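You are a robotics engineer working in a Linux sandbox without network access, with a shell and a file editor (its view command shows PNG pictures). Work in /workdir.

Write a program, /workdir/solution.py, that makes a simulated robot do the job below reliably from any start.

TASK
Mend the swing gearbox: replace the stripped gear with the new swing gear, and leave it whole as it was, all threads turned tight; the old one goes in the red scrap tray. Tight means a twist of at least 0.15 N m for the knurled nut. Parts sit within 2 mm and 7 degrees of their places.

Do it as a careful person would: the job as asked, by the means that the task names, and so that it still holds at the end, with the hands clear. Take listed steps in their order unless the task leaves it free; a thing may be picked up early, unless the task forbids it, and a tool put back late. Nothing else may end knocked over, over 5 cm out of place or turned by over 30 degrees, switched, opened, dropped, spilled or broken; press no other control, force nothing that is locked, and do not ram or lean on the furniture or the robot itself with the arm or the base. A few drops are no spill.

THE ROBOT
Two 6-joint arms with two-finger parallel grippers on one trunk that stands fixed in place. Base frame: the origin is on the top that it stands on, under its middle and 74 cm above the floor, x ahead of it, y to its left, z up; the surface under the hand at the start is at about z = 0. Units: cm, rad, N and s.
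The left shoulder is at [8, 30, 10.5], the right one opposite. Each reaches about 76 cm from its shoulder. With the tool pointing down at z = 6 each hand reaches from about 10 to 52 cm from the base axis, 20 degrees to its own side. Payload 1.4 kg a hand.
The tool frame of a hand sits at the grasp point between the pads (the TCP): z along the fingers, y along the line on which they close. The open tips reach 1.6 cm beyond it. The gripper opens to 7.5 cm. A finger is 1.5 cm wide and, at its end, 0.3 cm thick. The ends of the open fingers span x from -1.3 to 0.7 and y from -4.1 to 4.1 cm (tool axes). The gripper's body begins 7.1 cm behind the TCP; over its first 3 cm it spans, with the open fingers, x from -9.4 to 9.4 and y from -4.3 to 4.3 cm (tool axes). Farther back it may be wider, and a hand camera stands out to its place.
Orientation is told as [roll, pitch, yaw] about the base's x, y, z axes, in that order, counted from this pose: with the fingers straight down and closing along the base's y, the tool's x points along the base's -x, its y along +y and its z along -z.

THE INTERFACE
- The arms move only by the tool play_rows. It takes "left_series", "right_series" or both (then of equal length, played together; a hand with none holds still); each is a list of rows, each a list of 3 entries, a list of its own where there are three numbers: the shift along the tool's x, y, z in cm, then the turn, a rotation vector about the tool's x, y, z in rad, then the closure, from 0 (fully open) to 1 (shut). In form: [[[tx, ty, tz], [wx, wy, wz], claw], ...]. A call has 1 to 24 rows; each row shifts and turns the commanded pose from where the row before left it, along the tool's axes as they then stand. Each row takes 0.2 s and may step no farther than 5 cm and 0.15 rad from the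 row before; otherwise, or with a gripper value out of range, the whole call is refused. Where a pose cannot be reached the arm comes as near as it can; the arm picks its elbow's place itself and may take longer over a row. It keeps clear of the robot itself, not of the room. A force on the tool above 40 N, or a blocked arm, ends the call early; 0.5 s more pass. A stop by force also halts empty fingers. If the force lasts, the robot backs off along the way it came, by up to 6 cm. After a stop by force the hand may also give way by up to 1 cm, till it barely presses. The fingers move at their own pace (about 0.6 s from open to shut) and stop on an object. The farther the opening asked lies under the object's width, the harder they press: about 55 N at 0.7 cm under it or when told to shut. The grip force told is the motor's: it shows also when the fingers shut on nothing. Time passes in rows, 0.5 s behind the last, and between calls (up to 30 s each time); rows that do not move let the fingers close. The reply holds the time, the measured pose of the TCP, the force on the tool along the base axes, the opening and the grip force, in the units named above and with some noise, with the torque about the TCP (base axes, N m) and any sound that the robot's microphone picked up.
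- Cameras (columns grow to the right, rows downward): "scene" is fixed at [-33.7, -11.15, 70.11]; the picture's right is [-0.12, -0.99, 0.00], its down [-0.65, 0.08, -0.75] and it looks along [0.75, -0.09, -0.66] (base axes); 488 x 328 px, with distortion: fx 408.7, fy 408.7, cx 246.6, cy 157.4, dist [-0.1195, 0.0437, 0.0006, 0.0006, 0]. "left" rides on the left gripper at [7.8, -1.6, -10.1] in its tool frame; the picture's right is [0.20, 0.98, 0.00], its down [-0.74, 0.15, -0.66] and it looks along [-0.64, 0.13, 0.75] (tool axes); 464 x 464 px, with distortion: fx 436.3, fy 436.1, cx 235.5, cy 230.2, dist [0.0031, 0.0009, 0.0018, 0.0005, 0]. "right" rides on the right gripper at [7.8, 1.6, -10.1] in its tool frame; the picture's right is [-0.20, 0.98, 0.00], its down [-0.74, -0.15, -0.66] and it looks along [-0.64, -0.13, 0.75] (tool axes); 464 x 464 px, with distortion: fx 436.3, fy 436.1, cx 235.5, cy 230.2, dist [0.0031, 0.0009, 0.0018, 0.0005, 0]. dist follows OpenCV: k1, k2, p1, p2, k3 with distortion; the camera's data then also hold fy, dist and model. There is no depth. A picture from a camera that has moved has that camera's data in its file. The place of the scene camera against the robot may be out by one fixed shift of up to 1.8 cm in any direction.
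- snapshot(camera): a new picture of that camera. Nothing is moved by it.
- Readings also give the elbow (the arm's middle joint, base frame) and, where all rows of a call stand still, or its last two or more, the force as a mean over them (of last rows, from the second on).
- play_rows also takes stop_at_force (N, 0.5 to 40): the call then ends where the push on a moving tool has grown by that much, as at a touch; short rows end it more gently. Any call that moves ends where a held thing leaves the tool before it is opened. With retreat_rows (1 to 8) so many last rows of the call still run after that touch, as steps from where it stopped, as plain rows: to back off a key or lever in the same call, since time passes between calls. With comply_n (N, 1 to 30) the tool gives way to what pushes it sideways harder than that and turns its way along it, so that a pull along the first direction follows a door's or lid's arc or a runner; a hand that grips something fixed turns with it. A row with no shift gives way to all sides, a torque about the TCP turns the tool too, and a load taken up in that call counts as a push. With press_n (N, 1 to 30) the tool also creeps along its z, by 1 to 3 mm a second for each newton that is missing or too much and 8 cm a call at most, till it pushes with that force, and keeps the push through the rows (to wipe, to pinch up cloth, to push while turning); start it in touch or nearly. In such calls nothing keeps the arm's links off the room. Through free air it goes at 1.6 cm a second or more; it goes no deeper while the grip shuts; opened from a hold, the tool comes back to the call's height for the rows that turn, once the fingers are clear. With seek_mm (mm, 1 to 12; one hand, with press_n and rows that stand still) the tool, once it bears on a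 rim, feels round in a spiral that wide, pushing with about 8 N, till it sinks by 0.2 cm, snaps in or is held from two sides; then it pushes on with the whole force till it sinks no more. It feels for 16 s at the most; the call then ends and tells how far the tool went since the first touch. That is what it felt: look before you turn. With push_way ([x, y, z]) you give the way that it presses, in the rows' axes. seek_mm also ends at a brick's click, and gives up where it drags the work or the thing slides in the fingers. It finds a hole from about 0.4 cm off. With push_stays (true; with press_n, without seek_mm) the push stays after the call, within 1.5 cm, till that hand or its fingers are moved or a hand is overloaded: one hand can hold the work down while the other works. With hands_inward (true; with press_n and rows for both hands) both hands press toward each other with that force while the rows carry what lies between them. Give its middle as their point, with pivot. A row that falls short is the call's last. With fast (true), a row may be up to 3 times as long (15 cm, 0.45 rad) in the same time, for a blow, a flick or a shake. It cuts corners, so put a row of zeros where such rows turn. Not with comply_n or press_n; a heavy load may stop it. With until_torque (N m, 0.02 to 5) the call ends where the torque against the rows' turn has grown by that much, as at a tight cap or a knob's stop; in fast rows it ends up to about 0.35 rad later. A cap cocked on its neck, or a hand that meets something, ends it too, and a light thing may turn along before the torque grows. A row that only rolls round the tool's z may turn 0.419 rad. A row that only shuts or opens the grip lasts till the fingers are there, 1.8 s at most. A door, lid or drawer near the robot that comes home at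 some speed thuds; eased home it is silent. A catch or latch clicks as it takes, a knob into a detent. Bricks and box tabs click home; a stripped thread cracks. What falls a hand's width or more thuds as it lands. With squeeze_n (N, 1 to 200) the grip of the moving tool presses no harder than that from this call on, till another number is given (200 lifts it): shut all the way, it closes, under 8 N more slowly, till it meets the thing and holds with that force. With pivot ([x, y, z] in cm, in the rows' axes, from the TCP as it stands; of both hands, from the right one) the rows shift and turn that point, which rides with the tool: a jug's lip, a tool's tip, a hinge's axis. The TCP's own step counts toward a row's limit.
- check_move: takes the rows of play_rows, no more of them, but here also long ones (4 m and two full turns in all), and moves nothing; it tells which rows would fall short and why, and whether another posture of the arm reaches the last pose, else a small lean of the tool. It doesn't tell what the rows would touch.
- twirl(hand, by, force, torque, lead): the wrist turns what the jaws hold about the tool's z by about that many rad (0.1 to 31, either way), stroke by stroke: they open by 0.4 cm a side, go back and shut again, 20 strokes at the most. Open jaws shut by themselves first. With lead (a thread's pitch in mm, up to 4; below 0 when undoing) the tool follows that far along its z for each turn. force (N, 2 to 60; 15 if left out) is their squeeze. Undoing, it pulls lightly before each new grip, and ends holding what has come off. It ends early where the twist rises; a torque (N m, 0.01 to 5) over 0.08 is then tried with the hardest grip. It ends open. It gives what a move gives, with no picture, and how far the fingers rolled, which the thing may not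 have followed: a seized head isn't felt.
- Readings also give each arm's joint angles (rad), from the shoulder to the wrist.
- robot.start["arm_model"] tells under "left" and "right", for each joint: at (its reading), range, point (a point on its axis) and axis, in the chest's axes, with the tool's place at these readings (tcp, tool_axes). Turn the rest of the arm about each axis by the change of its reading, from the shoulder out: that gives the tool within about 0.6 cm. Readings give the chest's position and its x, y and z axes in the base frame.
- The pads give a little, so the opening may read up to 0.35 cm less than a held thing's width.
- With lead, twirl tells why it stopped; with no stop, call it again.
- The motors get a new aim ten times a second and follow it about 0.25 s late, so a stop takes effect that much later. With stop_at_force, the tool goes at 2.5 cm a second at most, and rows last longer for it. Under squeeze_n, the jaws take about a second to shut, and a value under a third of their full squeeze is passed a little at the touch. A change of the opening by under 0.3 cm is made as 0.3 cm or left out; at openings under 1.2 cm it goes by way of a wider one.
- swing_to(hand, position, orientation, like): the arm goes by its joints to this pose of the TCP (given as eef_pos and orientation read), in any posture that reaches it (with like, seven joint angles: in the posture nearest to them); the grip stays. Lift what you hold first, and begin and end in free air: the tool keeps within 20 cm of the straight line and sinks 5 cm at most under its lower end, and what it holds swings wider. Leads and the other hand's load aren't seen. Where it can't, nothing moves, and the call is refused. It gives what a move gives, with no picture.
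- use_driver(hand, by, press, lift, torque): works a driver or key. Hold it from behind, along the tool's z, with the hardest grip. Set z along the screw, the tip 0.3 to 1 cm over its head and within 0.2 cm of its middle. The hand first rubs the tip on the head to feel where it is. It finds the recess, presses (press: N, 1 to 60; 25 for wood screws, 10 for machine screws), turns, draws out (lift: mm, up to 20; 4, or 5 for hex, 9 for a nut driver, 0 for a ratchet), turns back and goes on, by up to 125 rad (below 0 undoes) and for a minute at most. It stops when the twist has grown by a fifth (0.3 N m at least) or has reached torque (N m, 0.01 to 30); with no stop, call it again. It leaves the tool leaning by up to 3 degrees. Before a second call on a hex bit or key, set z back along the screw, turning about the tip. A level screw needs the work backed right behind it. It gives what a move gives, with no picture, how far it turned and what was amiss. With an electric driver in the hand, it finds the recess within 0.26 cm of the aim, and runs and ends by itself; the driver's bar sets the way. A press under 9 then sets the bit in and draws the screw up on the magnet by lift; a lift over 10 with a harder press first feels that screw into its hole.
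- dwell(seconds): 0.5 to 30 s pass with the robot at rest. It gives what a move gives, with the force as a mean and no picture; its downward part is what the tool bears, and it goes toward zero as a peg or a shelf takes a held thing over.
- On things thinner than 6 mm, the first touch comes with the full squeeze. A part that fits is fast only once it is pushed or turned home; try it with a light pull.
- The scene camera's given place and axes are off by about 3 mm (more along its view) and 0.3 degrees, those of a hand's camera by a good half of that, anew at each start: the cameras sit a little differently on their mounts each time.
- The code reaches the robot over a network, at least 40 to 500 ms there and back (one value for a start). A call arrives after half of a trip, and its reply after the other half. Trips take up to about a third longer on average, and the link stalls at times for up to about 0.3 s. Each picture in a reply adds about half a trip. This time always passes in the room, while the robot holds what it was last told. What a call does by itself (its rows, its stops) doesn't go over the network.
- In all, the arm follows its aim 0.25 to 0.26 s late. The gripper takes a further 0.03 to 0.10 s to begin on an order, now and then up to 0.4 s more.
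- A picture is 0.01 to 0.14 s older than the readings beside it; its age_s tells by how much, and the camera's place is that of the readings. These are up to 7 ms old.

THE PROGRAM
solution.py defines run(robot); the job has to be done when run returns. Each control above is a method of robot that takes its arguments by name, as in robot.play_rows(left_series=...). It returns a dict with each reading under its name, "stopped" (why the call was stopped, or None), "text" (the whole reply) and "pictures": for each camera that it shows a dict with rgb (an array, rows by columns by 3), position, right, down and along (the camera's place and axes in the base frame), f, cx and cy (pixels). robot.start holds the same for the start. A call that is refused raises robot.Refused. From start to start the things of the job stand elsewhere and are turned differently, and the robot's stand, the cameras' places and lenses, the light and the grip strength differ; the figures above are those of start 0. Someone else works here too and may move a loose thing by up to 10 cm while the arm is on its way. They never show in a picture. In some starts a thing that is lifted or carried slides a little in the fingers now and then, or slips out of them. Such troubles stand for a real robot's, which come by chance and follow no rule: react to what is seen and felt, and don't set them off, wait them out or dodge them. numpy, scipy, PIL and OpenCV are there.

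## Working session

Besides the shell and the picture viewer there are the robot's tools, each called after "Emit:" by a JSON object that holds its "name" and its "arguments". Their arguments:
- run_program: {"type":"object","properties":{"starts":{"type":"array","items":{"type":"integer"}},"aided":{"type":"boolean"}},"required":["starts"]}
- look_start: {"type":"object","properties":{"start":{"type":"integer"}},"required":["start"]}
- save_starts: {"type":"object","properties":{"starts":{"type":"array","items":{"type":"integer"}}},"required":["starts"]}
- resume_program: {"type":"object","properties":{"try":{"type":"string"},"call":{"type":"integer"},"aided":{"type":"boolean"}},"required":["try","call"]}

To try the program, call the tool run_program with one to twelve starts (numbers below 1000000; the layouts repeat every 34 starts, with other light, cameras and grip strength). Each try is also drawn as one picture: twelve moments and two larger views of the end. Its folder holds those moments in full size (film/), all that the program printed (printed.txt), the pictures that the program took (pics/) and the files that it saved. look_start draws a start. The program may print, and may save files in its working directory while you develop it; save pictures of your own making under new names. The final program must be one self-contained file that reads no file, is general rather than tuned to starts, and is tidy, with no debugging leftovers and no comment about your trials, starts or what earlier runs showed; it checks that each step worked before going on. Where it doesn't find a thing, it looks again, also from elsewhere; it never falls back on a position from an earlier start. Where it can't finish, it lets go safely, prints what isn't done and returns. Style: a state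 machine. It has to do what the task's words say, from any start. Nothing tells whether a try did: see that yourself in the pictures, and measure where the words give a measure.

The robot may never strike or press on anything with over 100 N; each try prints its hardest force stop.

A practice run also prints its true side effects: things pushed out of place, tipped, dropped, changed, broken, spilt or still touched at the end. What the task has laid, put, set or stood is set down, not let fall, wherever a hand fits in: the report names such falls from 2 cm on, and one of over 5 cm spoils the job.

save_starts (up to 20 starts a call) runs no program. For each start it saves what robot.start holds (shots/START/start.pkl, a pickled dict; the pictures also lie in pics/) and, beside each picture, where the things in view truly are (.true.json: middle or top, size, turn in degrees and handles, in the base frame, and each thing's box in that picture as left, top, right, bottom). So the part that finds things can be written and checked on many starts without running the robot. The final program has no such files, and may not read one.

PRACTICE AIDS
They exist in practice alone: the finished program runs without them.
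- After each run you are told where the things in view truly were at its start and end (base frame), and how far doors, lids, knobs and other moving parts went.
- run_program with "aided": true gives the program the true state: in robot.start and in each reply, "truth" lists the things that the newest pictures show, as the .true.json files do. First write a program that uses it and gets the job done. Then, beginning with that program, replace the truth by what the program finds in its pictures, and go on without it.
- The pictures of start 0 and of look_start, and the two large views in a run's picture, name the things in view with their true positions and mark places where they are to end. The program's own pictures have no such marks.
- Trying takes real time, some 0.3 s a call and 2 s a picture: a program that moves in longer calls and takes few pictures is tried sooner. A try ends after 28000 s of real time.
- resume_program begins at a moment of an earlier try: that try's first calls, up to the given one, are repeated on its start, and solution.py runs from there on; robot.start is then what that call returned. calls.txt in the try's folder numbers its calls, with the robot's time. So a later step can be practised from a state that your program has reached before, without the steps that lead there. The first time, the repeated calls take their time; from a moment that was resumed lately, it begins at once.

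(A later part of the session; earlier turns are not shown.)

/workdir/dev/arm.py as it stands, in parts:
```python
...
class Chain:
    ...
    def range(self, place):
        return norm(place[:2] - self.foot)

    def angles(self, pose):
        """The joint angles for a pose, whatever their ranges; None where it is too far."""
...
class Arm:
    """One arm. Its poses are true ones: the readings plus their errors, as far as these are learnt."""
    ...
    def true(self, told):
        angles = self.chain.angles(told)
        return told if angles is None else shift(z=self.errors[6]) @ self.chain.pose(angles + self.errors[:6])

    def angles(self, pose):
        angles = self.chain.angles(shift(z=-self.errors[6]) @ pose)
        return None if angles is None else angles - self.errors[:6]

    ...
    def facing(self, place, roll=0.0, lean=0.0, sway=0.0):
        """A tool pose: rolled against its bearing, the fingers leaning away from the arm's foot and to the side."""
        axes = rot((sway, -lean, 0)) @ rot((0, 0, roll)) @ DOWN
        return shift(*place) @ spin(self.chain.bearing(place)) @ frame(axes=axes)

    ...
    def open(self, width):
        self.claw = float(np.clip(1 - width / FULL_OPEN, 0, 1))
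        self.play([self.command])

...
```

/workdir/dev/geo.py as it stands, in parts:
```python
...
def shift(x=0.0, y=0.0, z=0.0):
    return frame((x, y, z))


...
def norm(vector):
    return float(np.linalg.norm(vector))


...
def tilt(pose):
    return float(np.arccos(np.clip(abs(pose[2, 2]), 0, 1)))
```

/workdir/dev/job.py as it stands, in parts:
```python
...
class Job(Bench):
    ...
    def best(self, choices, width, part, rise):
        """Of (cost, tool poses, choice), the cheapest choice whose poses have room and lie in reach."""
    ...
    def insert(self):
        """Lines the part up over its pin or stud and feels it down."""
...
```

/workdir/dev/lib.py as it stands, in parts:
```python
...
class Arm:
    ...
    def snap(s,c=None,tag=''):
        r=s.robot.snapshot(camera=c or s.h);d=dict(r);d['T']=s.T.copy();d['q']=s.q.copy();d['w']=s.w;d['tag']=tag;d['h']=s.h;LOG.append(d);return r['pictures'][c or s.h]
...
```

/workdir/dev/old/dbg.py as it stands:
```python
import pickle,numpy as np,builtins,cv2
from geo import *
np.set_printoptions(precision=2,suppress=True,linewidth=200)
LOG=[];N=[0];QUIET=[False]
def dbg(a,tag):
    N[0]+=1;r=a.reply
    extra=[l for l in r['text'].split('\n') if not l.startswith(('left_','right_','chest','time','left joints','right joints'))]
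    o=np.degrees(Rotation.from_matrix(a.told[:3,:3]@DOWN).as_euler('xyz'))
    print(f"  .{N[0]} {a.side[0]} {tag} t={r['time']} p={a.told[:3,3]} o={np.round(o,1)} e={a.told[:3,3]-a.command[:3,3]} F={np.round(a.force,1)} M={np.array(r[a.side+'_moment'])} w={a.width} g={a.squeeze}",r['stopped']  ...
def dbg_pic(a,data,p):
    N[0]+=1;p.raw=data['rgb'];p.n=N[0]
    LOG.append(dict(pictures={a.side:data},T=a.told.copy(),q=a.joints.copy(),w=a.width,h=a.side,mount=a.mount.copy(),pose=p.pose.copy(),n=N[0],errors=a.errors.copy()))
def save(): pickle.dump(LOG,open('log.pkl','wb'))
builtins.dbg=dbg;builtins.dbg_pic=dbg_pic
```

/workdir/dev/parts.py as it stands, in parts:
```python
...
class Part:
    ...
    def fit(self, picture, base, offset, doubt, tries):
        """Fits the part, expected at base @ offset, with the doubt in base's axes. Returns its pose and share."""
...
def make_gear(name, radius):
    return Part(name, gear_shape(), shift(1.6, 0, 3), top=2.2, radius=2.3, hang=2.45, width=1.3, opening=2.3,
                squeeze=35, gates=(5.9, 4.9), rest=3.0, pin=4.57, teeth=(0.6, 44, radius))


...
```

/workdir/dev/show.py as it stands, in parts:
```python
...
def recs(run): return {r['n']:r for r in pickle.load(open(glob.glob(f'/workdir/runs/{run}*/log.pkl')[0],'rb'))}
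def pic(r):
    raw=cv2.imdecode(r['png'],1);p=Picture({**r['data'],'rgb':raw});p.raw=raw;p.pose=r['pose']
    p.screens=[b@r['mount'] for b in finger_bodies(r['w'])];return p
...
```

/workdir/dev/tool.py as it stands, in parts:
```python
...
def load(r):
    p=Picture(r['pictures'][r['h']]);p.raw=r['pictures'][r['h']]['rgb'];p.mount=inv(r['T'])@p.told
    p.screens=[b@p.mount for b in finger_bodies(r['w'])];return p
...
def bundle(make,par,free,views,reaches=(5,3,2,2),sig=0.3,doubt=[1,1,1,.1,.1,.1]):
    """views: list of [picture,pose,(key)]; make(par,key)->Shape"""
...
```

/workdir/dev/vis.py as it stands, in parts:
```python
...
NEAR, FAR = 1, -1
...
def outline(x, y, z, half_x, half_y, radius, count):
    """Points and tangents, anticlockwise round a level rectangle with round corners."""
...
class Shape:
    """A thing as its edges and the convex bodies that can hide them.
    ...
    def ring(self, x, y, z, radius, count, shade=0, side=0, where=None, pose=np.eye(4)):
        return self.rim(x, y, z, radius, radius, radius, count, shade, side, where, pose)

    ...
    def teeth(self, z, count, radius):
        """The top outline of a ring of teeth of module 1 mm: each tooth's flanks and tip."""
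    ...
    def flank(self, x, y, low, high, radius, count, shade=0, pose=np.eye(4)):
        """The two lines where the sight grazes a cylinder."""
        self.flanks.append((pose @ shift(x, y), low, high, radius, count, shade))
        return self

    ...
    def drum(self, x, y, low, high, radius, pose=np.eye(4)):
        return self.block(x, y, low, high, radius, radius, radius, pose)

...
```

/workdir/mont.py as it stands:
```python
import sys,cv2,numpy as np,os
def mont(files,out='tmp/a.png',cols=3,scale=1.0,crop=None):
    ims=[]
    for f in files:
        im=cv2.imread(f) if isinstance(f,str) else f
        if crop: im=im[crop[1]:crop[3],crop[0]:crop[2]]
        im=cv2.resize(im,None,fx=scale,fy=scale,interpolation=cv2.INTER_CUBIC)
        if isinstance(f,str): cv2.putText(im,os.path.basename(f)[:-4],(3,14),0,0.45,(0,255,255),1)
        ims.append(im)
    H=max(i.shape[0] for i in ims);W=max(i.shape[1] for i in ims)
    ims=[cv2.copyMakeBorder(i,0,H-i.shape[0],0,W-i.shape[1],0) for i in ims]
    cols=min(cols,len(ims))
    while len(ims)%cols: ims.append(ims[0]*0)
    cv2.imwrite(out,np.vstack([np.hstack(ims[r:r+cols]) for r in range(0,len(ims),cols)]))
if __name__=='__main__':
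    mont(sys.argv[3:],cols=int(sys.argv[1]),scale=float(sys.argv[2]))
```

View /workdir/tmp/a.png

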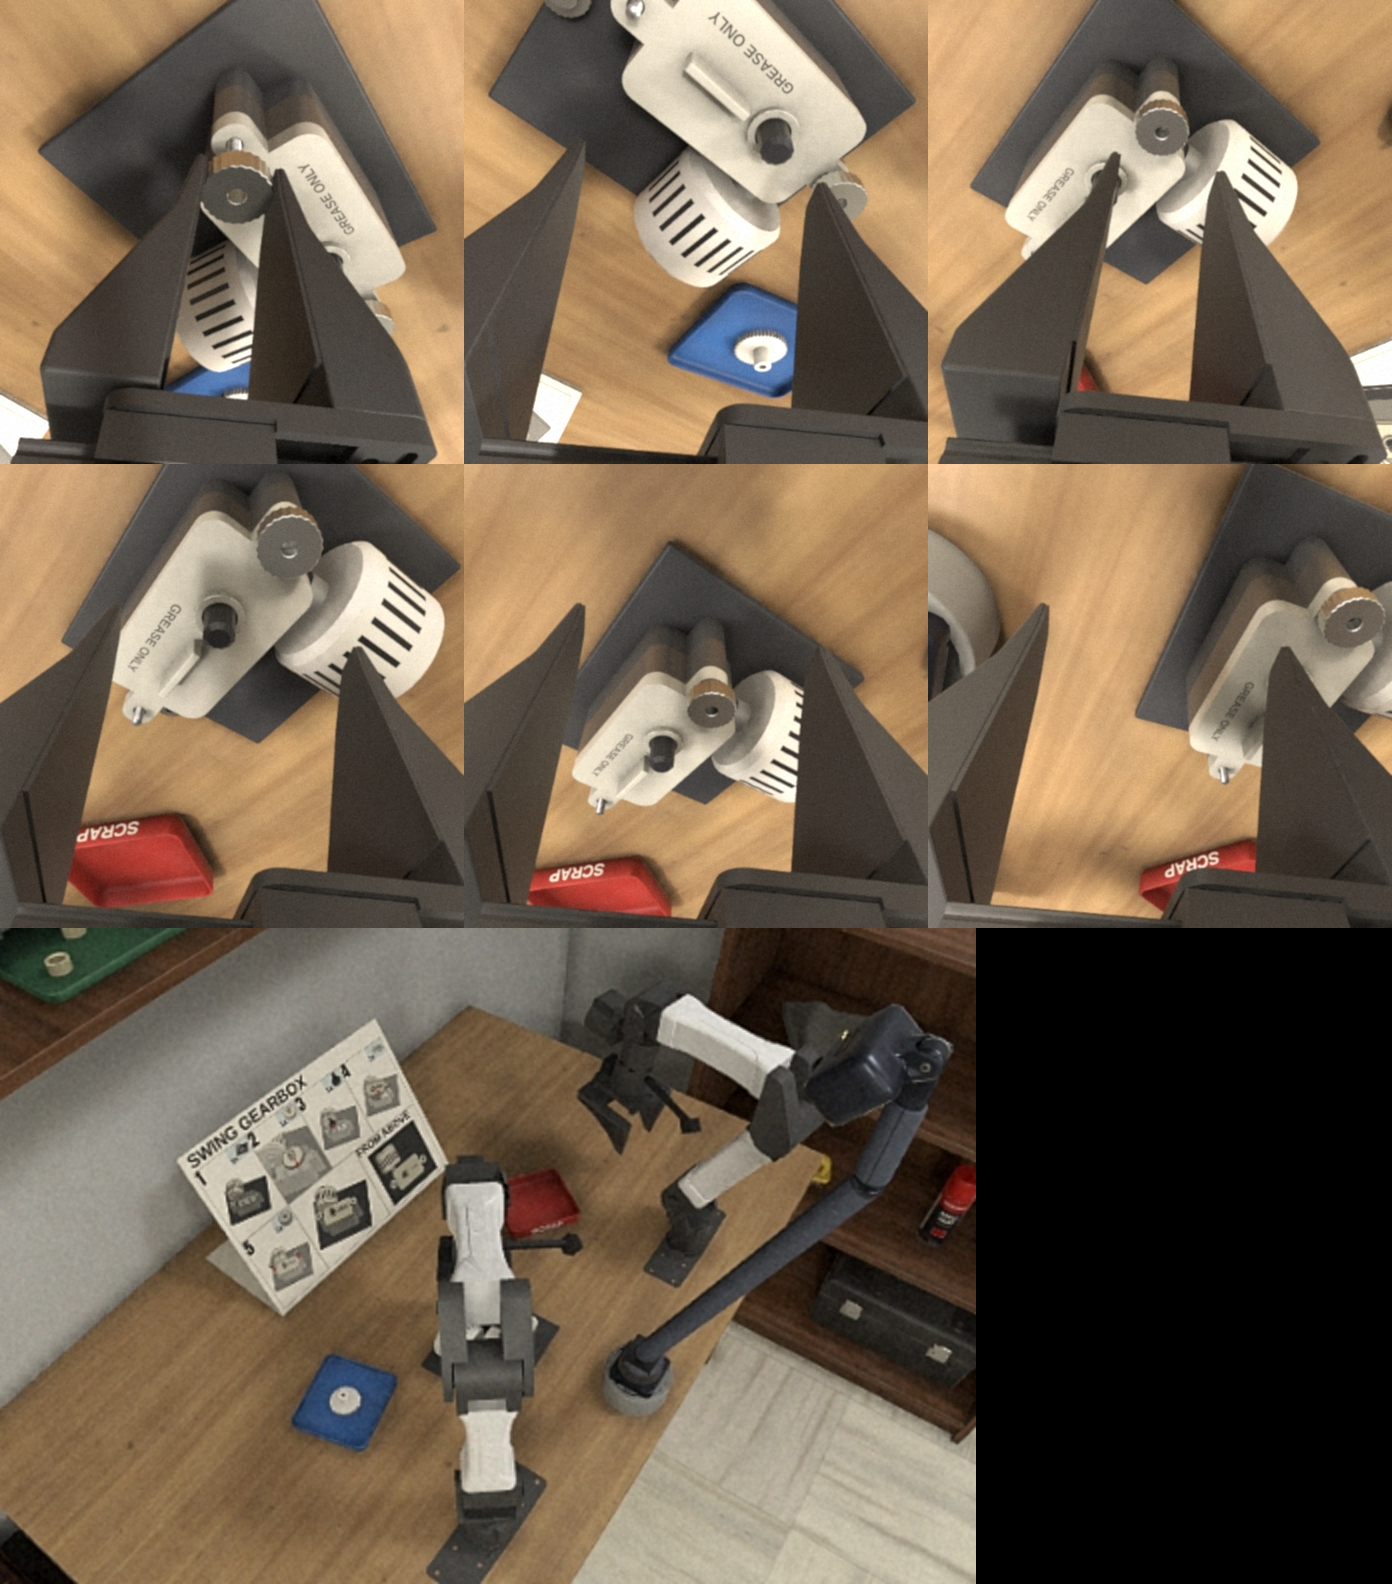

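```bash
cd /workdir; sed -n '/== approach new gear/,/== recover new gear (call 390/p' runs/031_start116/log.txt | cut -c1-200 | head -42;  sed -n '/== grasp new gear (call 440/,/== approach new gear (call 453/p' runs/031_start116/log.txt | cut -c1-160; python3 dev/show.py 031_start116 359 361 364 374 377 443
```

```text
== approach new gear (call 356, t=452.2)
    .357 l1  t=453.1 p=[21.42  1.84  5.26] s=[-5.  2. -2.] e=[0.04 0.   0.1 ] F=[-1.  1. -0.] Mz=0.0 w=7.49 g=0.0 
    .358 l23  t=458.5 p=[49.49 38.4  11.86] s=[-5. 10. -2.] e=[ 0.11  0.09 -0.06] F=[-3. -0. -2.] Mz=0.03 w=7.49 g=0.1 
tray 3 [55. 39.  0.] 0.56
    .360 l2  t=459.7 p=[48.83 37.91 11.49] s=[-5.  9. -2.] e=[-0.02  0.23 -0.44] F=[2. 0. 1.] Mz=0.0 w=7.49 g=0.1 
  #361 new gear table 0.92 [55.67 38.44  0.49] [-0.1 -0.3] -0
== grasp new gear (call 361, t=459.7)
    .362 l1  t=463.9 p=[48.83 37.86 11.92] s=[-5.  9. -2.] e=[-0.02  0.18 -0.01] F=[2. 0. 0.] Mz=-0.05 w=2.31 g=0.1 
    .363 l7  t=466.1 p=[58.45 38.85  8.1 ] s=[-0. 21. -1.] e=[1.68 0.41 1.11] F=[-5. -1. -1.] Mz=-0.08 w=2.31 g=0.0 
  #364 new gear table 0.02 [55.71 38.42  0.52] [ 0. -0.] -4
TROUBLE the new gear is not where it was
== recover new gear (call 364, t=466.1)
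    .365 l1  t=467.1 p=[58.21 38.83  6.86] s=[-0. 19. -1.] e=[ 1.44  0.39 -0.13] F=[-4. -1. -2.] Mz=-0.03 w=2.31 g=0.0 
    .366 l3  t=468.4 p=[57.8  38.9   5.34] s=[-0. 17. -1.] e=[-0.41  0.07 -1.65] F=[-6. -1. -4.] Mz=-0.01 w=2.31 g=0.2 
    .367 l3  t=469.5 p=[57.83 38.82  7.33] s=[-0. 19. -1.] e=[ 0.   -0.08  0.73] F=[6. 2. 2.] Mz=0.01 w=2.31 g=0.1 
    .368 l3  t=470.9 p=[58.26 38.85  9.28] s=[-0. 23. -1.] e=[0.41 0.03 0.7 ] F=[-1.  0. -0.] Mz=0.02 w=2.31 g=0.0 
    .369 l2  t=471.9 p=[57.98 38.88 10.55] s=[-0. 23. -1.] e=[-0.25  0.04  0.08] F=[-6. -0. -3.] Mz=0.03 w=2.31 g=0.1 
    .370 l18  t=476.1 p=[25.24 22.04 14.17] s=[-5.  3. -2.] e=[0.06 0.02 0.15] F=[ 0.  0. -1.] Mz=0.02 w=2.31 g=0.0 
  #371 box 0.84/269 d=[ 0.05  0.02 -0.03] [-0.1 -0.1 -0.2] z=-0.01 tilt=0.1 
== approach new gear (call 371, t=476.1)
    .372 l1  t=477.6 p=[25.28 22.18 14.17] s=[-5.  3. -2.] e=[0.1  0.16 0.15] F=[ 1. -1.  1.] Mz=0.0 w=7.49 g=0.1 
    .373 l13  t=481.0 p=[49.55 37.   11.83] s=[-5.  9. -2.] e=[ 0.06 -0.19 -0.09] F=[-3. -0. -2.] Mz=-0.08 w=7.49 g=0.1 
  #374 new gear table 0.92 [55.59 38.69  0.55] [-0.1 -0.1] -0
== grasp new gear (call 374, t=481.0)
    .375 l1  t=484.2 p=[49.68 37.   11.87] s=[-5.  9. -2.] e=[ 0.19 -0.19 -0.05] F=[1. 0. 1.] Mz=0.03 w=2.29 g=0.2 
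    .376 l7  t=486.2 p=[58.21 38.85  8.47] s=[-0. 21. -1.] e=[1.52 0.17 1.43] F=[-6. -1. -1.] Mz=-0.01 w=2.29 g=0.1 
  #377 new gear table 0.02 [55.61 38.71  0.57] [ 0. -0.] -2
TROUBLE the new gear is not where it was
== recover new gear (call 377, t=486.2)
    .378 l1  t=487.2 p=[58.21 38.88  7.87] s=[-0. 20. -1.] e=[1.52 0.2  0.83] F=[-6. -1. -2.] Mz=-0.03 w=2.29 g=0.1 
    .379 l4  t=488.7 p=[57.98 38.68  6.03] s=[-0. 18. -1.] e=[-0.23 -0.2  -1.84] F=[-17.  -3.  -6.] Mz=0.02 w=2.29 g=0.1 
    .380 l3  t=490.1 p=[58.02 38.65  8.37] s=[-0. 21. -1.] e=[ 0.01 -0.03  1.08] F=[8. 2. 1.] Mz=-0.02 w=2.29 g=0.0 
    .381 l3  t=491.4 p=[58.22 38.66 10.17] s=[-0. 24. -1.] e=[0.19 0.01 0.55] F=[9. 2. 2.] Mz=-0.07 w=2.29 g=0.1 
    .382 l2  t=492.4 p=[58.4  38.8  11.73] s=[-0. 25. -1.] e=[0.21 0.15 0.37] F=[-6. -2. -4.] Mz=0.0 w=2.29 g=0.0 
    .383 l18  t=496.6 p=[25.24 22.04 14.22] s=[-4.  2. -2.] e=[0.07 0.06 0.2 ] F=[ 0. -1.  0.] Mz=0.03 w=2.29 g=0.0 
  #384 box 0.84/271 d=[-0.04 -0.07 -0.  ] [-0.   0.   0.1] z=-0.01 tilt=0.1 
== approach new gear (call 384, t=496.6)
    .385 l1  t=497.9 p=[25.18 22.12 14.23] s=[-5.  2. -2.] e=[0.01 0.14 0.21] F=[ 0. -0.  0.] Mz=-0.01 w=7.49 g=0.1 
sync [  9.  -4.  11. -13.   6.   8.]
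    .386 l13  t=501.4 p=[49.36 37.4  11.98] s=[-5. 10. -2.] e=[-0.04 -0.    0.07] F=[-2.  0. -1.] Mz=0.02 w=7.49 g=0.1 
  #387 new gear table 0.93 [55.58 38.64  0.53] [-0.1 -0.2] -0
== grasp new gear (call 387, t=501.4)
== grasp new gear (call 440, t=580.3)
    .441 l1  t=583.5 p=[49.35 37.03 11.52] s=[-4.  9. -2.] e=[-0.01 -0.37 -0.37] F=[ 1. -0. -1.] Mz=0.0 w=2.29 g=0.0 
    .442 l7  t=585.7 p=[58.48 38.97  7.13] s=[-0. 20. -1.] e=[1.83 0.33 0.1 ] F=[-4. -1. -2.] Mz=0.0 w=2.29 g=0.1 
  #443 new gear table 0.03 [55.67 38.61  0.65] [-0. -0.] 2
TROUBLE the new gear is not where it was
== recover new gear (call 443, t=585.7)
    .444 l1  t=586.7 p=[58.14 38.86  6.42] s=[-0. 19. -1.] e=[ 1.49  0.22 -0.61] F=[-6. -1. -2.] Mz=-0.02 w=2.29 g=0.0 
    .445 l4  t=587.9 p=[57.76 38.73  3.3 ] s=[-0. 15. -1.] e=[-0.38 -0.13 -3.73] F=[3. 0. 0.] Mz=0.07 w=2.29 g=0.2 stopped in row 4 (left hand): the force on th
    .446 l3  t=589.1 p=[57.11 38.55  4.08] s=[ 0. 15. -1.] e=[-0.68 -0.19 -0.48] F=[8. 0. 2.] Mz=-0.01 w=2.29 g=0.1  stops so far: 1, the hardest at 40 N
    .447 l2  t=590.0 p=[57.6  38.57  6.25] s=[ 0. 18. -1.] e=[0.52 0.02 0.98] F=[-4. -1. -1.] Mz=-0.01 w=2.29 g=0.0  stops so far: 1, the hardest at 40 N
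    .448 l3  t=591.2 p=[57.15 38.45  6.81] s=[ 0. 18. -1.] e=[-0.47 -0.12 -0.69] F=[-2.  0. -0.] Mz=-0.01 w=2.29 g=0.0  stops so far: 1, the hardest at 40 N
    .449 l2  t=592.2 p=[57.73 38.58  8.66] s=[ 0. 20. -1.] e=[0.61 0.14 0.66] F=[-6. -0. -1.] Mz=-0.02 w=2.29 g=0.0  stops so far: 1, the hardest at 40 N
    .450 l3  t=593.4 p=[57.31 38.54  8.65] s=[ 0. 20. -1.] e=[-0.44 -0.04 -1.26] F=[7. 1. 2.] Mz=-0.01 w=2.29 g=0.0  stops so far: 1, the hardest at 40 N
    .451 l3  t=594.5 p=[57.41 38.57 10.34] s=[-0. 23. -1.] e=[0.09 0.03 0.44] F=[2. 1. 1.] Mz=-0.02 w=2.29 g=0.0  stops so far: 1, the hardest at 40 N
    .452 l17  t=598.5 p=[25.28 22.06 13.97] s=[-4.  3. -2.] e=[ 0.12  0.02 -0.04] F=[2. 0. 0.] Mz=0.03 w=2.29 g=0.0  stops so far: 1, the hardest at 40 N
  #453 box 0.84/270 d=[-0.    0.03  0.03] [-0.   0.  -0.1] z=0.02 tilt=0.1 
== approach new gear (call 453, t=598.5)
```

View /workdir/tmp/a.png

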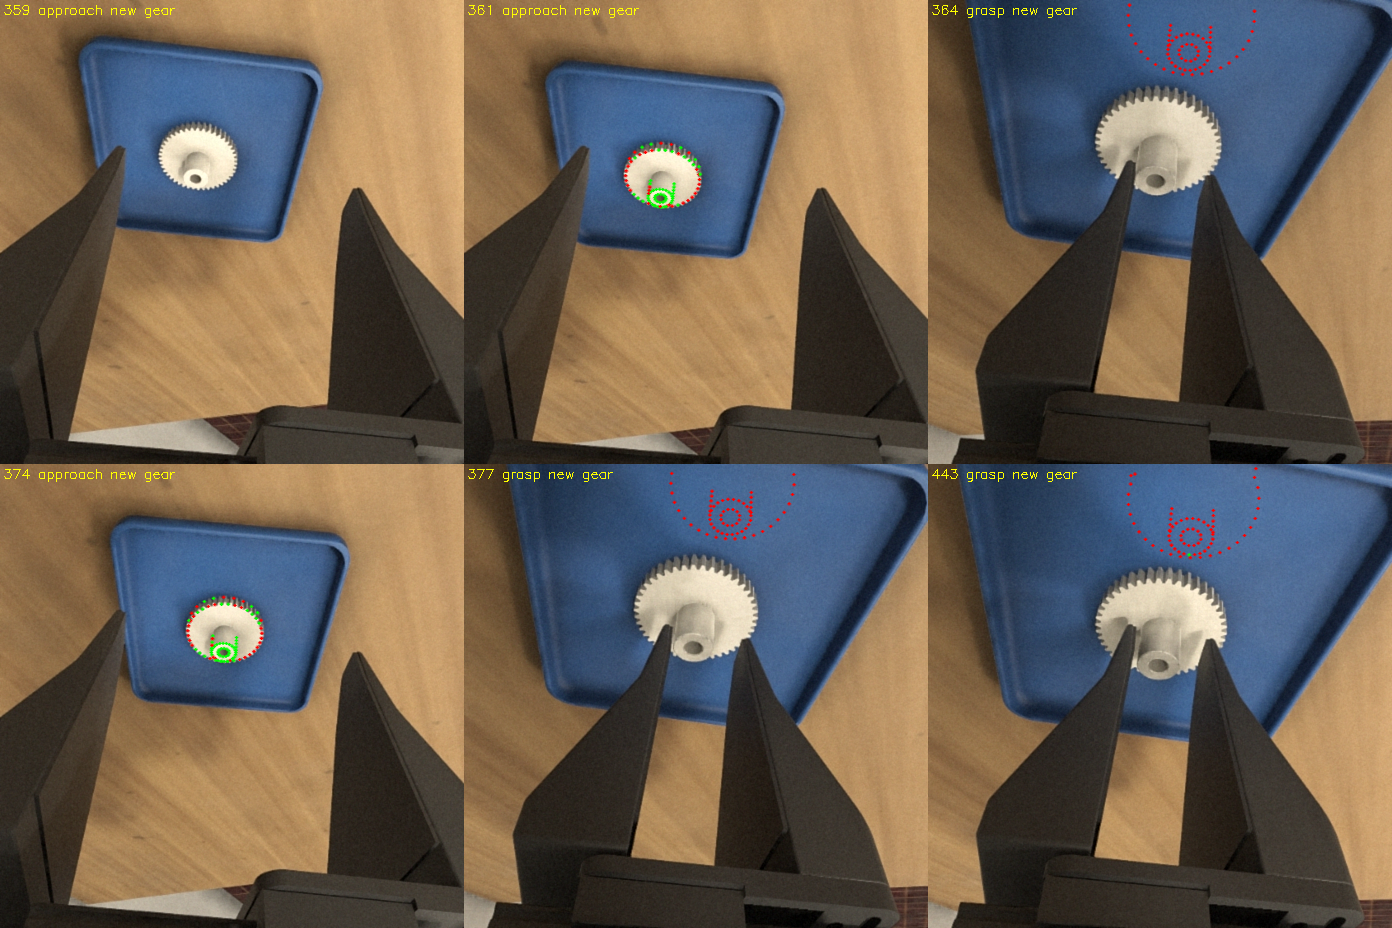

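```bash
cd /workdir && python3 - <<'EOF'
import sys;sys.path.insert(0,'dev')
from show import *
import pickle
R=recs('031_start116');S=pickle.load(open('runs/031_start116/states.pkl','rb'));snap=pickle.loads(S[-1][2]);A=snap['arms'][0];ch=A['chain']
print(A['errors'].round(3));print(ch.limits.T)
for n,r in R.items():
    if n<340: continue
    p=pic(r);T=p.told@inv(A['told_mount'])
    q=ch.angles(r['T']);tr=r['pose']@inv(r['mount'])
    print(n,r['state'][:12],r['T'][:3,3],'snap-read',T[:3,3]-r['T'][:3,3],'true-told',tr[:3,3]-r['T'][:3,3],'q',None if q is None else q.round(2),r['data'].get('age_s'))
EOF
```

```text
[ 0.    -0.011  0.019  0.033  0.035  0.088  0.068 29.063 21.906 -2.378]
[[-2.583 -1.536  0.035 -1.536  0.035 -2.059]
 [ 3.019  2.059  3.054  1.536  3.107  2.059]]
340 scrap stripp [19.44  7.92 12.33] snap-read [-0.079  0.06   0.022] true-told [-0.536  1.231  0.024] q [ 1.02  0.07  1.75  1.27  1.54 -0.09] 0.105
342 scrap stripp [18.   5.2 12.4] snap-read [-0.077  0.069  0.018] true-told [-0.415  1.274  0.037] q [ 1.11  0.13  1.68  1.28  1.53 -0.09] 0.1
344 scrap stripp [21.43  1.58  6.82] snap-read [-0.062  0.087  0.007] true-told [-0.483  1.273  0.097] q [ 1.07  0.34  1.65  1.11  1.54 -0.08] 0.09
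356 scrap stripp [21.42  1.84  5.26] snap-read [-0.11   0.074  0.008] true-told [-0.494  1.284  0.107] q [ 1.06  0.35  1.7   1.05  1.54 -0.09] 0.099
359 approach new [49.49 38.4  11.86] snap-read [-0.001 -0.009  0.012] true-told [-1.216 -0.045  0.072] q [-0.19  0.76  0.78  1.43  1.54 -0.09] 0.098
361 approach new [48.83 37.91 11.49] snap-read [-0.019  0.004  0.009] true-told [-1.229 -0.037  0.085] q [-0.19  0.74  0.84  1.42  1.54 -0.09] 0.112
364 grasp new ge [58.45 38.85  8.1 ] snap-read [ 0.048  0.037 -0.369] true-told [-1.088  0.005 -0.078] q [-0.17  1.07  0.38  1.33  1.56 -0.  ] 0.088
371 recover new  [25.24 22.04 14.17] snap-read [-0.052  0.042  0.01 ] true-told [-1.137  0.669 -0.023] q [ 0.38 -0.12  1.86  1.35  1.53 -0.09] 0.113
374 approach new [49.55 37.   11.83] snap-read [-0.028 -0.019 -0.004] true-told [-1.217  0.001  0.08 ] q [-0.16  0.76  0.78  1.43  1.54 -0.09] 0.101
377 grasp new ge [58.21 38.85  8.47] snap-read [ 0.006  0.016 -0.102] true-told [-1.09   0.013 -0.072] q [-0.17  1.06  0.39  1.33  1.55 -0.01] 0.093
384 recover new  [25.24 22.04 14.22] snap-read [-0.045  0.028  0.011] true-told [-1.129  0.661 -0.008] q [ 0.38 -0.11  1.85  1.36  1.53 -0.09] 0.089
387 approach new [49.36 37.4  11.98] snap-read [-0.031  0.026  0.007] true-told [-1.211 -0.013  0.081] q [-0.17  0.75  0.8   1.43  1.53 -0.09] 0.109
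390 grasp new ge [57.46 38.69  7.06] snap-read [-0.092  0.03  -0.158] true-told [-1.089  0.009 -0.012] q [-0.17  1.07  0.42  1.35  1.56 -0.  ] 0.094
397 recover new  [24.9  22.04 13.97] snap-read [-0.07   0.031 -0.002] true-told [-1.118  0.659  0.013] q [ 0.38 -0.1   1.86  1.36  1.52 -0.09] 0.101
400 approach new [49.27 37.34 11.36] snap-read [-0.034  0.005  0.018] true-told [-1.201 -0.01   0.108] q [-0.17  0.76  0.8   1.43  1.53 -0.09] 0.091
403 grasp new ge [55.86 38.53  5.62] snap-read [-0.09  -0.044 -0.107] true-told [-1.106  0.004  0.066] q [-0.17  1.04  0.52  1.34  1.55 -0.01] 0.087
410 recover new  [24.96 22.06 14.11] snap-read [-0.051  0.063 -0.003] true-told [-1.118  0.668 -0.008] q [ 0.38 -0.12  1.87  1.36  1.53 -0.09] 0.091
413 approach new [49.27 37.33 11.75] snap-read [0.004 0.005 0.084] true-told [-1.2   -0.007  0.103] q [-0.17  0.76  0.79  1.44  1.54 -0.09] 0.107
416 grasp new ge [56.65 38.56  6.98] snap-read [0.058 0.032 0.116] true-told [-1.096  0.01   0.019] q [-0.17  1.03  0.48  1.34  1.56 -0.  ] 0.083
424 recover new  [24.56 21.95 14.48] snap-read [-0.065  0.011  0.012] true-told [-1.1    0.661  0.019] q [ 0.39 -0.1   1.84  1.39  1.52 -0.08] 0.091
427 approach new [49.29 37.28 11.85] snap-read [-0.01   0.004  0.009] true-told [-1.184 -0.012  0.112] q [-0.17  0.77  0.78  1.45  1.53 -0.09] 0.082
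430 grasp new ge [56.22 38.45  6.32] snap-read [-0.137 -0.03  -0.18 ] true-told [-1.084  0.004  0.057] q [-0.17  1.05  0.47  1.36  1.55 -0.  ] 0.1
437 recover new  [24.88 21.91 14.49] snap-read [-0.046  0.026  0.03 ] true-told [-1.103  0.66   0.012] q [ 0.38 -0.1   1.84  1.38  1.52 -0.08] 0.113
440 approach new [49.37 37.03 11.44] snap-read [-0.024  0.007  0.025] true-told [-1.186 -0.004  0.119] q [-0.17  0.76  0.79  1.43  1.53 -0.08] 0.087
443 grasp new ge [58.48 38.97  7.13] snap-read [-0.075 -0.045 -0.215] true-told [-1.051  0.006 -0.019] q [-0.18  1.09  0.37  1.33  1.55 -0.  ] 0.09
453 recover new  [25.28 22.06 13.97] snap-read [-0.068  0.002 -0.011] true-told [-1.115  0.664 -0.027] q [ 0.38 -0.12  1.87  1.34  1.54 -0.09] 0.091
456 approach new [49.38 37.39 12.12] snap-read [0.005 0.035 0.02 ] true-told [-1.197 -0.012  0.083] q [-0.17  0.74  0.81  1.42  1.53 -0.09] 0.085
459 grasp new ge [56.06 38.53  6.08] snap-read [0.032 0.054 0.051] true-told [-1.1    0.003  0.055] q [-0.17  1.03  0.53  1.33  1.56 -0.01] 0.096
```

```bash
cd /workdir && python3 - <<'EOF'
import sys;sys.path.insert(0,'dev')
from show import *
import pickle
R=recs('031_start116');g=make_gear('',2.19);G=shift(55.6,38.6,0.5)
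for n in (364,377,390,403,416,430,443,459):
    r=R[n];p=pic(r);best=None
    for dx in np.arange(-3,3.1,0.75):
        for dz in (-1,0,1):
            e=inv(p.pose)@shift(dx,0,dz)@G
            s,sh=p.fit(g.outline(),e,e,[1,1,1,.02,.02,.01],(12,9,6,4,3))
            if best is None or sh>best[1]: best=(s,sh)
    s,sh=g.fit(p,best[0],np.eye(4),[.3,.3,.3,.05,.05,.02],1)
    tool=G@inv(s)@inv(r['mount']);tr=r['pose']@inv(r['mount'])
    print(n,'%.2f'%sh,'read',tr[:3,3],'%.1f'%np.degrees(tilt(tr)),'seen',tool[:3,3],'%.1f'%np.degrees(tilt(tool)))
EOF
grep -h "e=\[" runs/031_start1*/log.txt | python3 -c "
import sys,re,numpy as np
rows=[]
for l in sys.stdin:
    m=re.search(r' ([lr])(\d+) .*p=\[(.*?)\] s=\[(.*?)\] e=\[(.*?)\]',l)
    if not m or 'stopped' in l: continue
    p=np.array(m[3].split(),float);e=np.array(m[5].split(),float)
    r=np.hypot(p[0]-6,p[1]-(30 if m[1]=='l' else -30))
    if p[2]>5 and int(m[2])>3 and 'torque' not in l: rows.append((r,np.linalg.norm(e)))
a=np.array(rows)
for lo in range(12,58,3):
    k=(a[:,0]>=lo)&(a[:,0]<lo+3)
    if k.any(): print(lo,k.sum(),np.percentile(a[k,1],[50,90,100]).round(2))
"; sed -n 362,372p runs/031_start116/calls.txt
```

```text
364 0.17 read [57.362 38.855  8.022] 18.5 seen [54.799 38.654  8.435] 19.0
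377 0.18 read [57.12  38.863  8.398] 18.4 seen [53.777 38.654  9.607] 19.2
390 0.28 read [56.371 38.699  7.048] 15.4 seen [52.43  38.164  6.553] 16.6
403 0.93 read [54.754 38.534  5.686] 11.2 seen [54.272 38.629  5.   ] 10.2
416 0.91 read [55.554 38.57   6.999] 14.0 seen [54.863 38.75   6.218] 12.7
430 0.94 read [55.136 38.454  6.377] 12.3 seen [54.218 38.567  5.226] 10.3
443 0.19 read [57.429 38.976  7.111] 17.7 seen [54.217 38.912  8.207] 18.2
459 0.91 read [54.96  38.533  6.135] 12.2 seen [54.626 38.718  5.662] 11.5
12 121 [0.16 0.24 0.37]
15 40 [0.2  0.27 0.36]
18 224 [0.18 0.33 0.78]
21 116 [0.17 0.27 0.71]
24 209 [0.17 0.29 0.59]
27 244 [0.16 0.31 0.79]
30 160 [0.2  0.33 0.51]
33 107 [0.21 0.37 0.68]
36 164 [0.2  0.35 0.76]
39 33 [0.19 0.27 0.46]
42 18 [0.22 0.41 0.58]
45 4 [0.23 0.26 0.27]
48 7 [0.71 1.32 1.61]
51 9 [1.18 2.06 2.09]
54 3 [0.73 0.81 0.83]
362 459.8 s snapshot
363 463.9 s play_rows
364 466.1 s play_rows
365 466.1 s snapshot
366 467.1 s play_rows
367 468.4 s play_rows
368 469.5 s play_rows
369 470.9 s play_rows
370 471.9 s play_rows
371 476.1 s play_rows
372 476.2 s snapshot
```

```bash
cd /workdir && python3 - <<'EOF'
import sys;sys.path.insert(0,'dev')
import dbg,re,glob,pickle
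from arm import *
st=pickle.load(open('shots/0/start.pkl','rb'));A={s[0]:Arm(None,s,st) for s in('left','right')}
rows=[]
for f in sorted(glob.glob('runs/02[4-6]*/log.txt')+glob.glob('runs/031*/log.txt')):
  for l in open(f):
    m=re.search(r' ([lr])(\d+) .*p=\[(.*?)\] s=\[(.*?)\] e=\[(.*?)\]',l)
    if not m or 'stopped' in l or 'torque' in l: continue
    p=np.array(m[3].split(),float);e=np.array(m[5].split(),float);s=np.radians(np.array(m[4].split(),float));a=A[m[1]]
    if a.chain.range(p)<33 or p[2]<4.5: continue
    if int(m[2])<3 and p[2]<10: continue
    q=a.chain.angles(a.facing(p,*s))
    if q is not None: rows.append((q[2],q[1],a.chain.range(p),np.linalg.norm(e),p[2],s[1]))
a=np.array(rows)
for lo in np.arange(0.2,1.7,0.1):
    k=(a[:,0]>=lo)&(a[:,0]<lo+0.1)
    if k.any(): print('%.1f'%lo,k.sum(),np.percentile(a[k,3],[50,90,100]).round(2),'r',a[k,2].min().round(),a[k,2].max().round(),'q1',a[k,1].min().round(2),a[k,1].max().round(2))
l=A['left']
for r in (44,48,52,56,58):
    out=[]
    for lean in (0,0.12,0.24,0.34,0.44,0.52,0.6,0.7,0.8):
        q=[l.chain.angles(l.facing(np.array([6+r,30,z]),0,lean)) for z in (2.85,7,12.4)]
        out.append('/'.join('--' if x is None else '%.2f'%x[2] for x in q))
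    print(r,*out,sep='  ')
import json
for s in range(34):
    T=json.load(open(glob.glob(f'shots/{s}/pics/*scene*.true.json')[0]));T=T['things'] if isinstance(T,dict) and 'things' in T else T
    if s==0: print(type(T),str(T)[:300])
    break
EOF
```

```text
0.2 1 [0.31 0.31 0.31] r 52.0 52.0 q1 1.14 1.14
0.3 4 [0.94 1.66 1.86] r 51.0 54.0 q1 0.98 1.12
0.4 19 [0.83 2.13 2.53] r 49.0 54.0 q1 0.97 1.1
0.5 20 [0.77 1.63 2.33] r 46.0 55.0 q1 0.85 1.05
0.6 17 [0.23 0.57 0.75] r 44.0 56.0 q1 0.81 0.99
0.7 32 [0.22 0.45 0.54] r 44.0 50.0 q1 0.75 0.93
0.8 22 [0.28 0.55 0.71] r 42.0 51.0 q1 0.69 0.9
0.9 13 [0.21 0.36 0.52] r 40.0 44.0 q1 0.62 0.83
1.0 20 [0.25 0.34 0.44] r 37.0 42.0 q1 0.57 0.77
1.1 39 [0.22 0.34 0.51] r 35.0 40.0 q1 0.42 0.73
1.2 137 [0.19 0.36 0.57] r 33.0 40.0 q1 0.4 0.63
1.3 500 [0.22 0.35 0.57] r 33.0 40.0 q1 0.37 0.63
1.4 161 [0.19 0.33 0.45] r 33.0 39.0 q1 0.32 0.52
1.5 115 [0.2  0.37 0.76] r 33.0 39.0 q1 0.24 0.46
1.6 154 [0.2  0.32 1.13] r 33.0 36.0 q1 0.13 0.3Traceback (most recent call last):
  File "<stdin>", line 19, in <module>
KeyError: 'left'
```

```bash
cd /workdir && python3 - <<'EOF'
import sys;sys.path.insert(0,'dev')
import dbg,re,glob,pickle,json
from arm import *
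st=pickle.load(open('shots/0/start.pkl','rb'));l=Arm(None,'left',st)
print('lean',(0,0.12,0.24,0.34,0.44,0.52,0.6,0.7,0.8))
for r in (44,48,52,56,58):
    out=[]
    for lean in (0,0.12,0.24,0.34,0.44,0.52,0.6,0.7,0.8):
        q=[l.chain.angles(l.facing(np.array([6+r,30,z]),0,lean)) for z in (2.85,7,12.4)]
        out.append('/'.join('----' if x is None else '%.2f'%x[2] for x in q))
    print(r,*out,sep='  ')
for s in range(34):
    th={}
    for f in glob.glob(f'shots/{s}/pics/*.true.json'):
        T=json.load(open(f));T=T if isinstance(T,list) else T.get('things',T)
        for t in T: th[t['name']]=t.get('centre') or t.get('top') or t.get('middle')
    r=lambda n,y:('%2.0f'%np.hypot(th[n][0]-6,th[n][1]-y) if n in th else '??')
    print(s,*[f"{k}:{r(n,30)}/{r(n,-30)}" for k,n in(('box','swing gear case'),('blue','blue spares tray'),('red','red scrap tray'))],end=' | ' if s%2==0 else '\n')
EOF
```

```text
lean (0, 0.12, 0.24, 0.34, 0.44, 0.52, 0.6, 0.7, 0.8)
44  0.85/0.61/----  1.13/0.97/0.59  1.35/1.21/0.96  1.51/1.39/1.17  1.66/1.55/1.35  1.77/1.66/1.48  1.88/1.77/1.60  2.00/1.91/1.74  2.12/2.03/1.87
48  ----/----/----  0.69/----/----  1.04/0.85/----  1.25/1.10/0.81  1.43/1.30/1.07  1.55/1.44/1.24  1.67/1.57/1.38  1.81/1.71/1.55  1.94/1.85/1.69
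52  ----/----/----  ----/----/----  0.44/----/----  0.88/0.65/----  1.13/0.98/0.63  1.29/1.16/0.91  1.44/1.32/1.11  1.59/1.49/1.31  1.74/1.65/1.49
56  ----/----/----  ----/----/----  ----/----/----  ----/----/----  0.69/----/----  0.95/0.76/----  1.14/1.00/0.70  1.34/1.23/1.01  1.50/1.41/1.23
58  ----/----/----  ----/----/----  ----/----/----  ----/----/----  ----/----/----  0.70/----/----  0.96/0.78/----  1.19/1.06/0.80  1.37/1.27/1.08
0 box:52/30 blue:27/37 red:76/47 | 1 box:21/52 blue:24/76 red:45/31
2 box:49/28 blue:27/41 red:76/49 | 3 box:36/57 blue:51/86 red:30/36
4 box:22/47 blue:31/76 red:48/35 | 5 box:34/34 blue:25/57 red:61/22
6 box:33/64 blue:51/85 red:32/37 | 7 box:42/40 blue:19/44 red:65/45
8 box:51/26 blue:28/38 red:76/49 | 9 box:39/29 blue:17/45 red:65/44
10 box:33/64 blue:54/85 red:31/35 | 11 box:28/40 blue:28/63 red:58/27
12 box:48/31 blue:25/42 red:75/48 | 13 box:53/31 blue:30/40 red:72/46
14 box:28/56 blue:51/85 red:32/36 | 15 box:53/25 blue:29/37 red:72/47
16 box:35/58 blue:50/84 red:32/39 | 17 box:43/38 blue:18/45 red:65/42
18 box:44/27 blue:34/55 red:68/27 | 19 box:41/35 blue:20/45 red:64/43
20 box:35/57 blue:50/84 red:32/36 | 21 box:50/30 blue:25/39 red:75/47
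22 box:22/43 blue:21/66 red:51/28 | 23 box:50/33 blue:22/39 red:72/43
24 box:26/54 blue:25/73 red:46/31 | 25 box:42/27 blue:31/51 red:69/29
26 box:52/30 blue:30/37 red:74/48 | 27 box:42/28 blue:31/52 red:66/26
28 box:35/59 blue:51/83 red:32/37 | 29 box:35/35 blue:17/45 red:65/45
30 box:30/57 blue:51/85 red:31/35 | 31 box:27/39 blue:22/63 red:51/27
32 box:24/51 blue:30/78 red:50/35 | 33 box:20/53 blue:23/73 red:41/28
```

```bash
cd /workdir; cat > dev/set.py <<'EOF'
"""all logged fits of a part: (run, n, picture, seen, share, state, where)"""
import sys;sys.path.insert(0,'/workdir/dev');sys.path.insert(0,'/workdir')
from show import *
import re
def fits(name,pattern='031'):
    out=[]
    for d in sorted(glob.glob(f'/workdir/runs/{pattern}*')):
        run=d.split('/')[-1];R=recs(run)
        for l in open(d+'/log.txt'):
            m=re.match(r'\s+#(\d+) (.*) (hand|table|place) (\S+) ',l)
            if m and m[2].endswith(name):
                r=R[int(m[1])];f=[f for f in r['fits'] if f[0]==m[2]][-1]
                out.append(dict(run=run,n=r['n'],r=r,seen=f[1],share=f[2],state=r['state'],at=m[3],name=m[2]))
    return out
EOF
cat > dev/t28.py <<'EOF'
from set import *
from tool import bundle
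F=[f for f in fits('wheel') if f['at']!='place' and f['share']>0.42]
print(len(F),sum(f['at']=='table' for f in F))
F=[f for f in F if f['at']=='table'][::2]+[f for f in F if f['at']=='hand'][::4]
def make(p,k):
    s=Shape().ring(0,0,p['cz'],p['cr'],16,0,FAR).ring(0,0,p['nz'],p['nr'],16,0,NEAR).ring(0,0,p['tz'],p['tr'],14).flank(0,0,1.7,4.9,p['fr'],12)
    return s.ring(0,0,p['bz'],p['br'],12,0,NEAR).drum(0,0,0,4.9,0.58).drum(0,0,0.8,1.55,1.55).teeth(1.6,34,1.68)
V=[[pic(f['r']),f['seen'],0] for f in F]
par=dict(cz=4.98,cr=0.64,nz=4.98,nr=0.64,tz=5.2,tr=0.44,fr=0.64,bz=1.6,br=0.65)
par=bundle(make,par,list(par),V,(3,3,2,2),sig=0.1,doubt=[.3,.3,.3,.02,.02,.02])
EOF
python3 dev/t28.py; python3 dev/crop.py wheel 031_start103:511 $(python3 - <<'EOF'
import sys;sys.path.insert(0,'/workdir/dev')
from set import *
F=fits('wheel')
seen=set()
for f in sorted(F,key=lambda f:-f['share']):
    k=(f['run'],f['at'])
    if k not in seen and len(seen)<7 and f['at']!='place': seen.add(k);print(f"{f['run']}:{f['n']}")
EOF
)
```

```text
262 64
cz=4.960, cr=0.645, nz=4.977(+-0.02), nr=0.650, tz=5.198, tr=0.454, fr=0.667, bz=1.611(+-0.04), br=0.656
share [0.773 0.746 0.772 0.662 0.667 0.683 0.687 0.743 0.708 0.795 0.457 0.573 0.441 0.458 0.455 0.484 0.62  0.634 0.724 0.714 0.734 0.69  0.63  0.654 0.673 0.675 0.688 0.64
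 0.737 0.662 0.621 0.622 0.675 0.675 0.678 0.679 0.667 0.728 0.744 0.461 0.56  0.511 0.454 0.544 0.496 0.609 0.611 0.671 0.718 0.671 0.504 0.482 0.485 0.498 0.471 0.483
 0.492 0.505 0.45  0.503 0.494 0.51  0.665 0.69  0.677 0.574 0.471 0.502 0.471 0.508 0.47  0.489 0.493 0.462 0.48  0.525 0.478 0.508 0.569 0.459 0.48  0.494]
```

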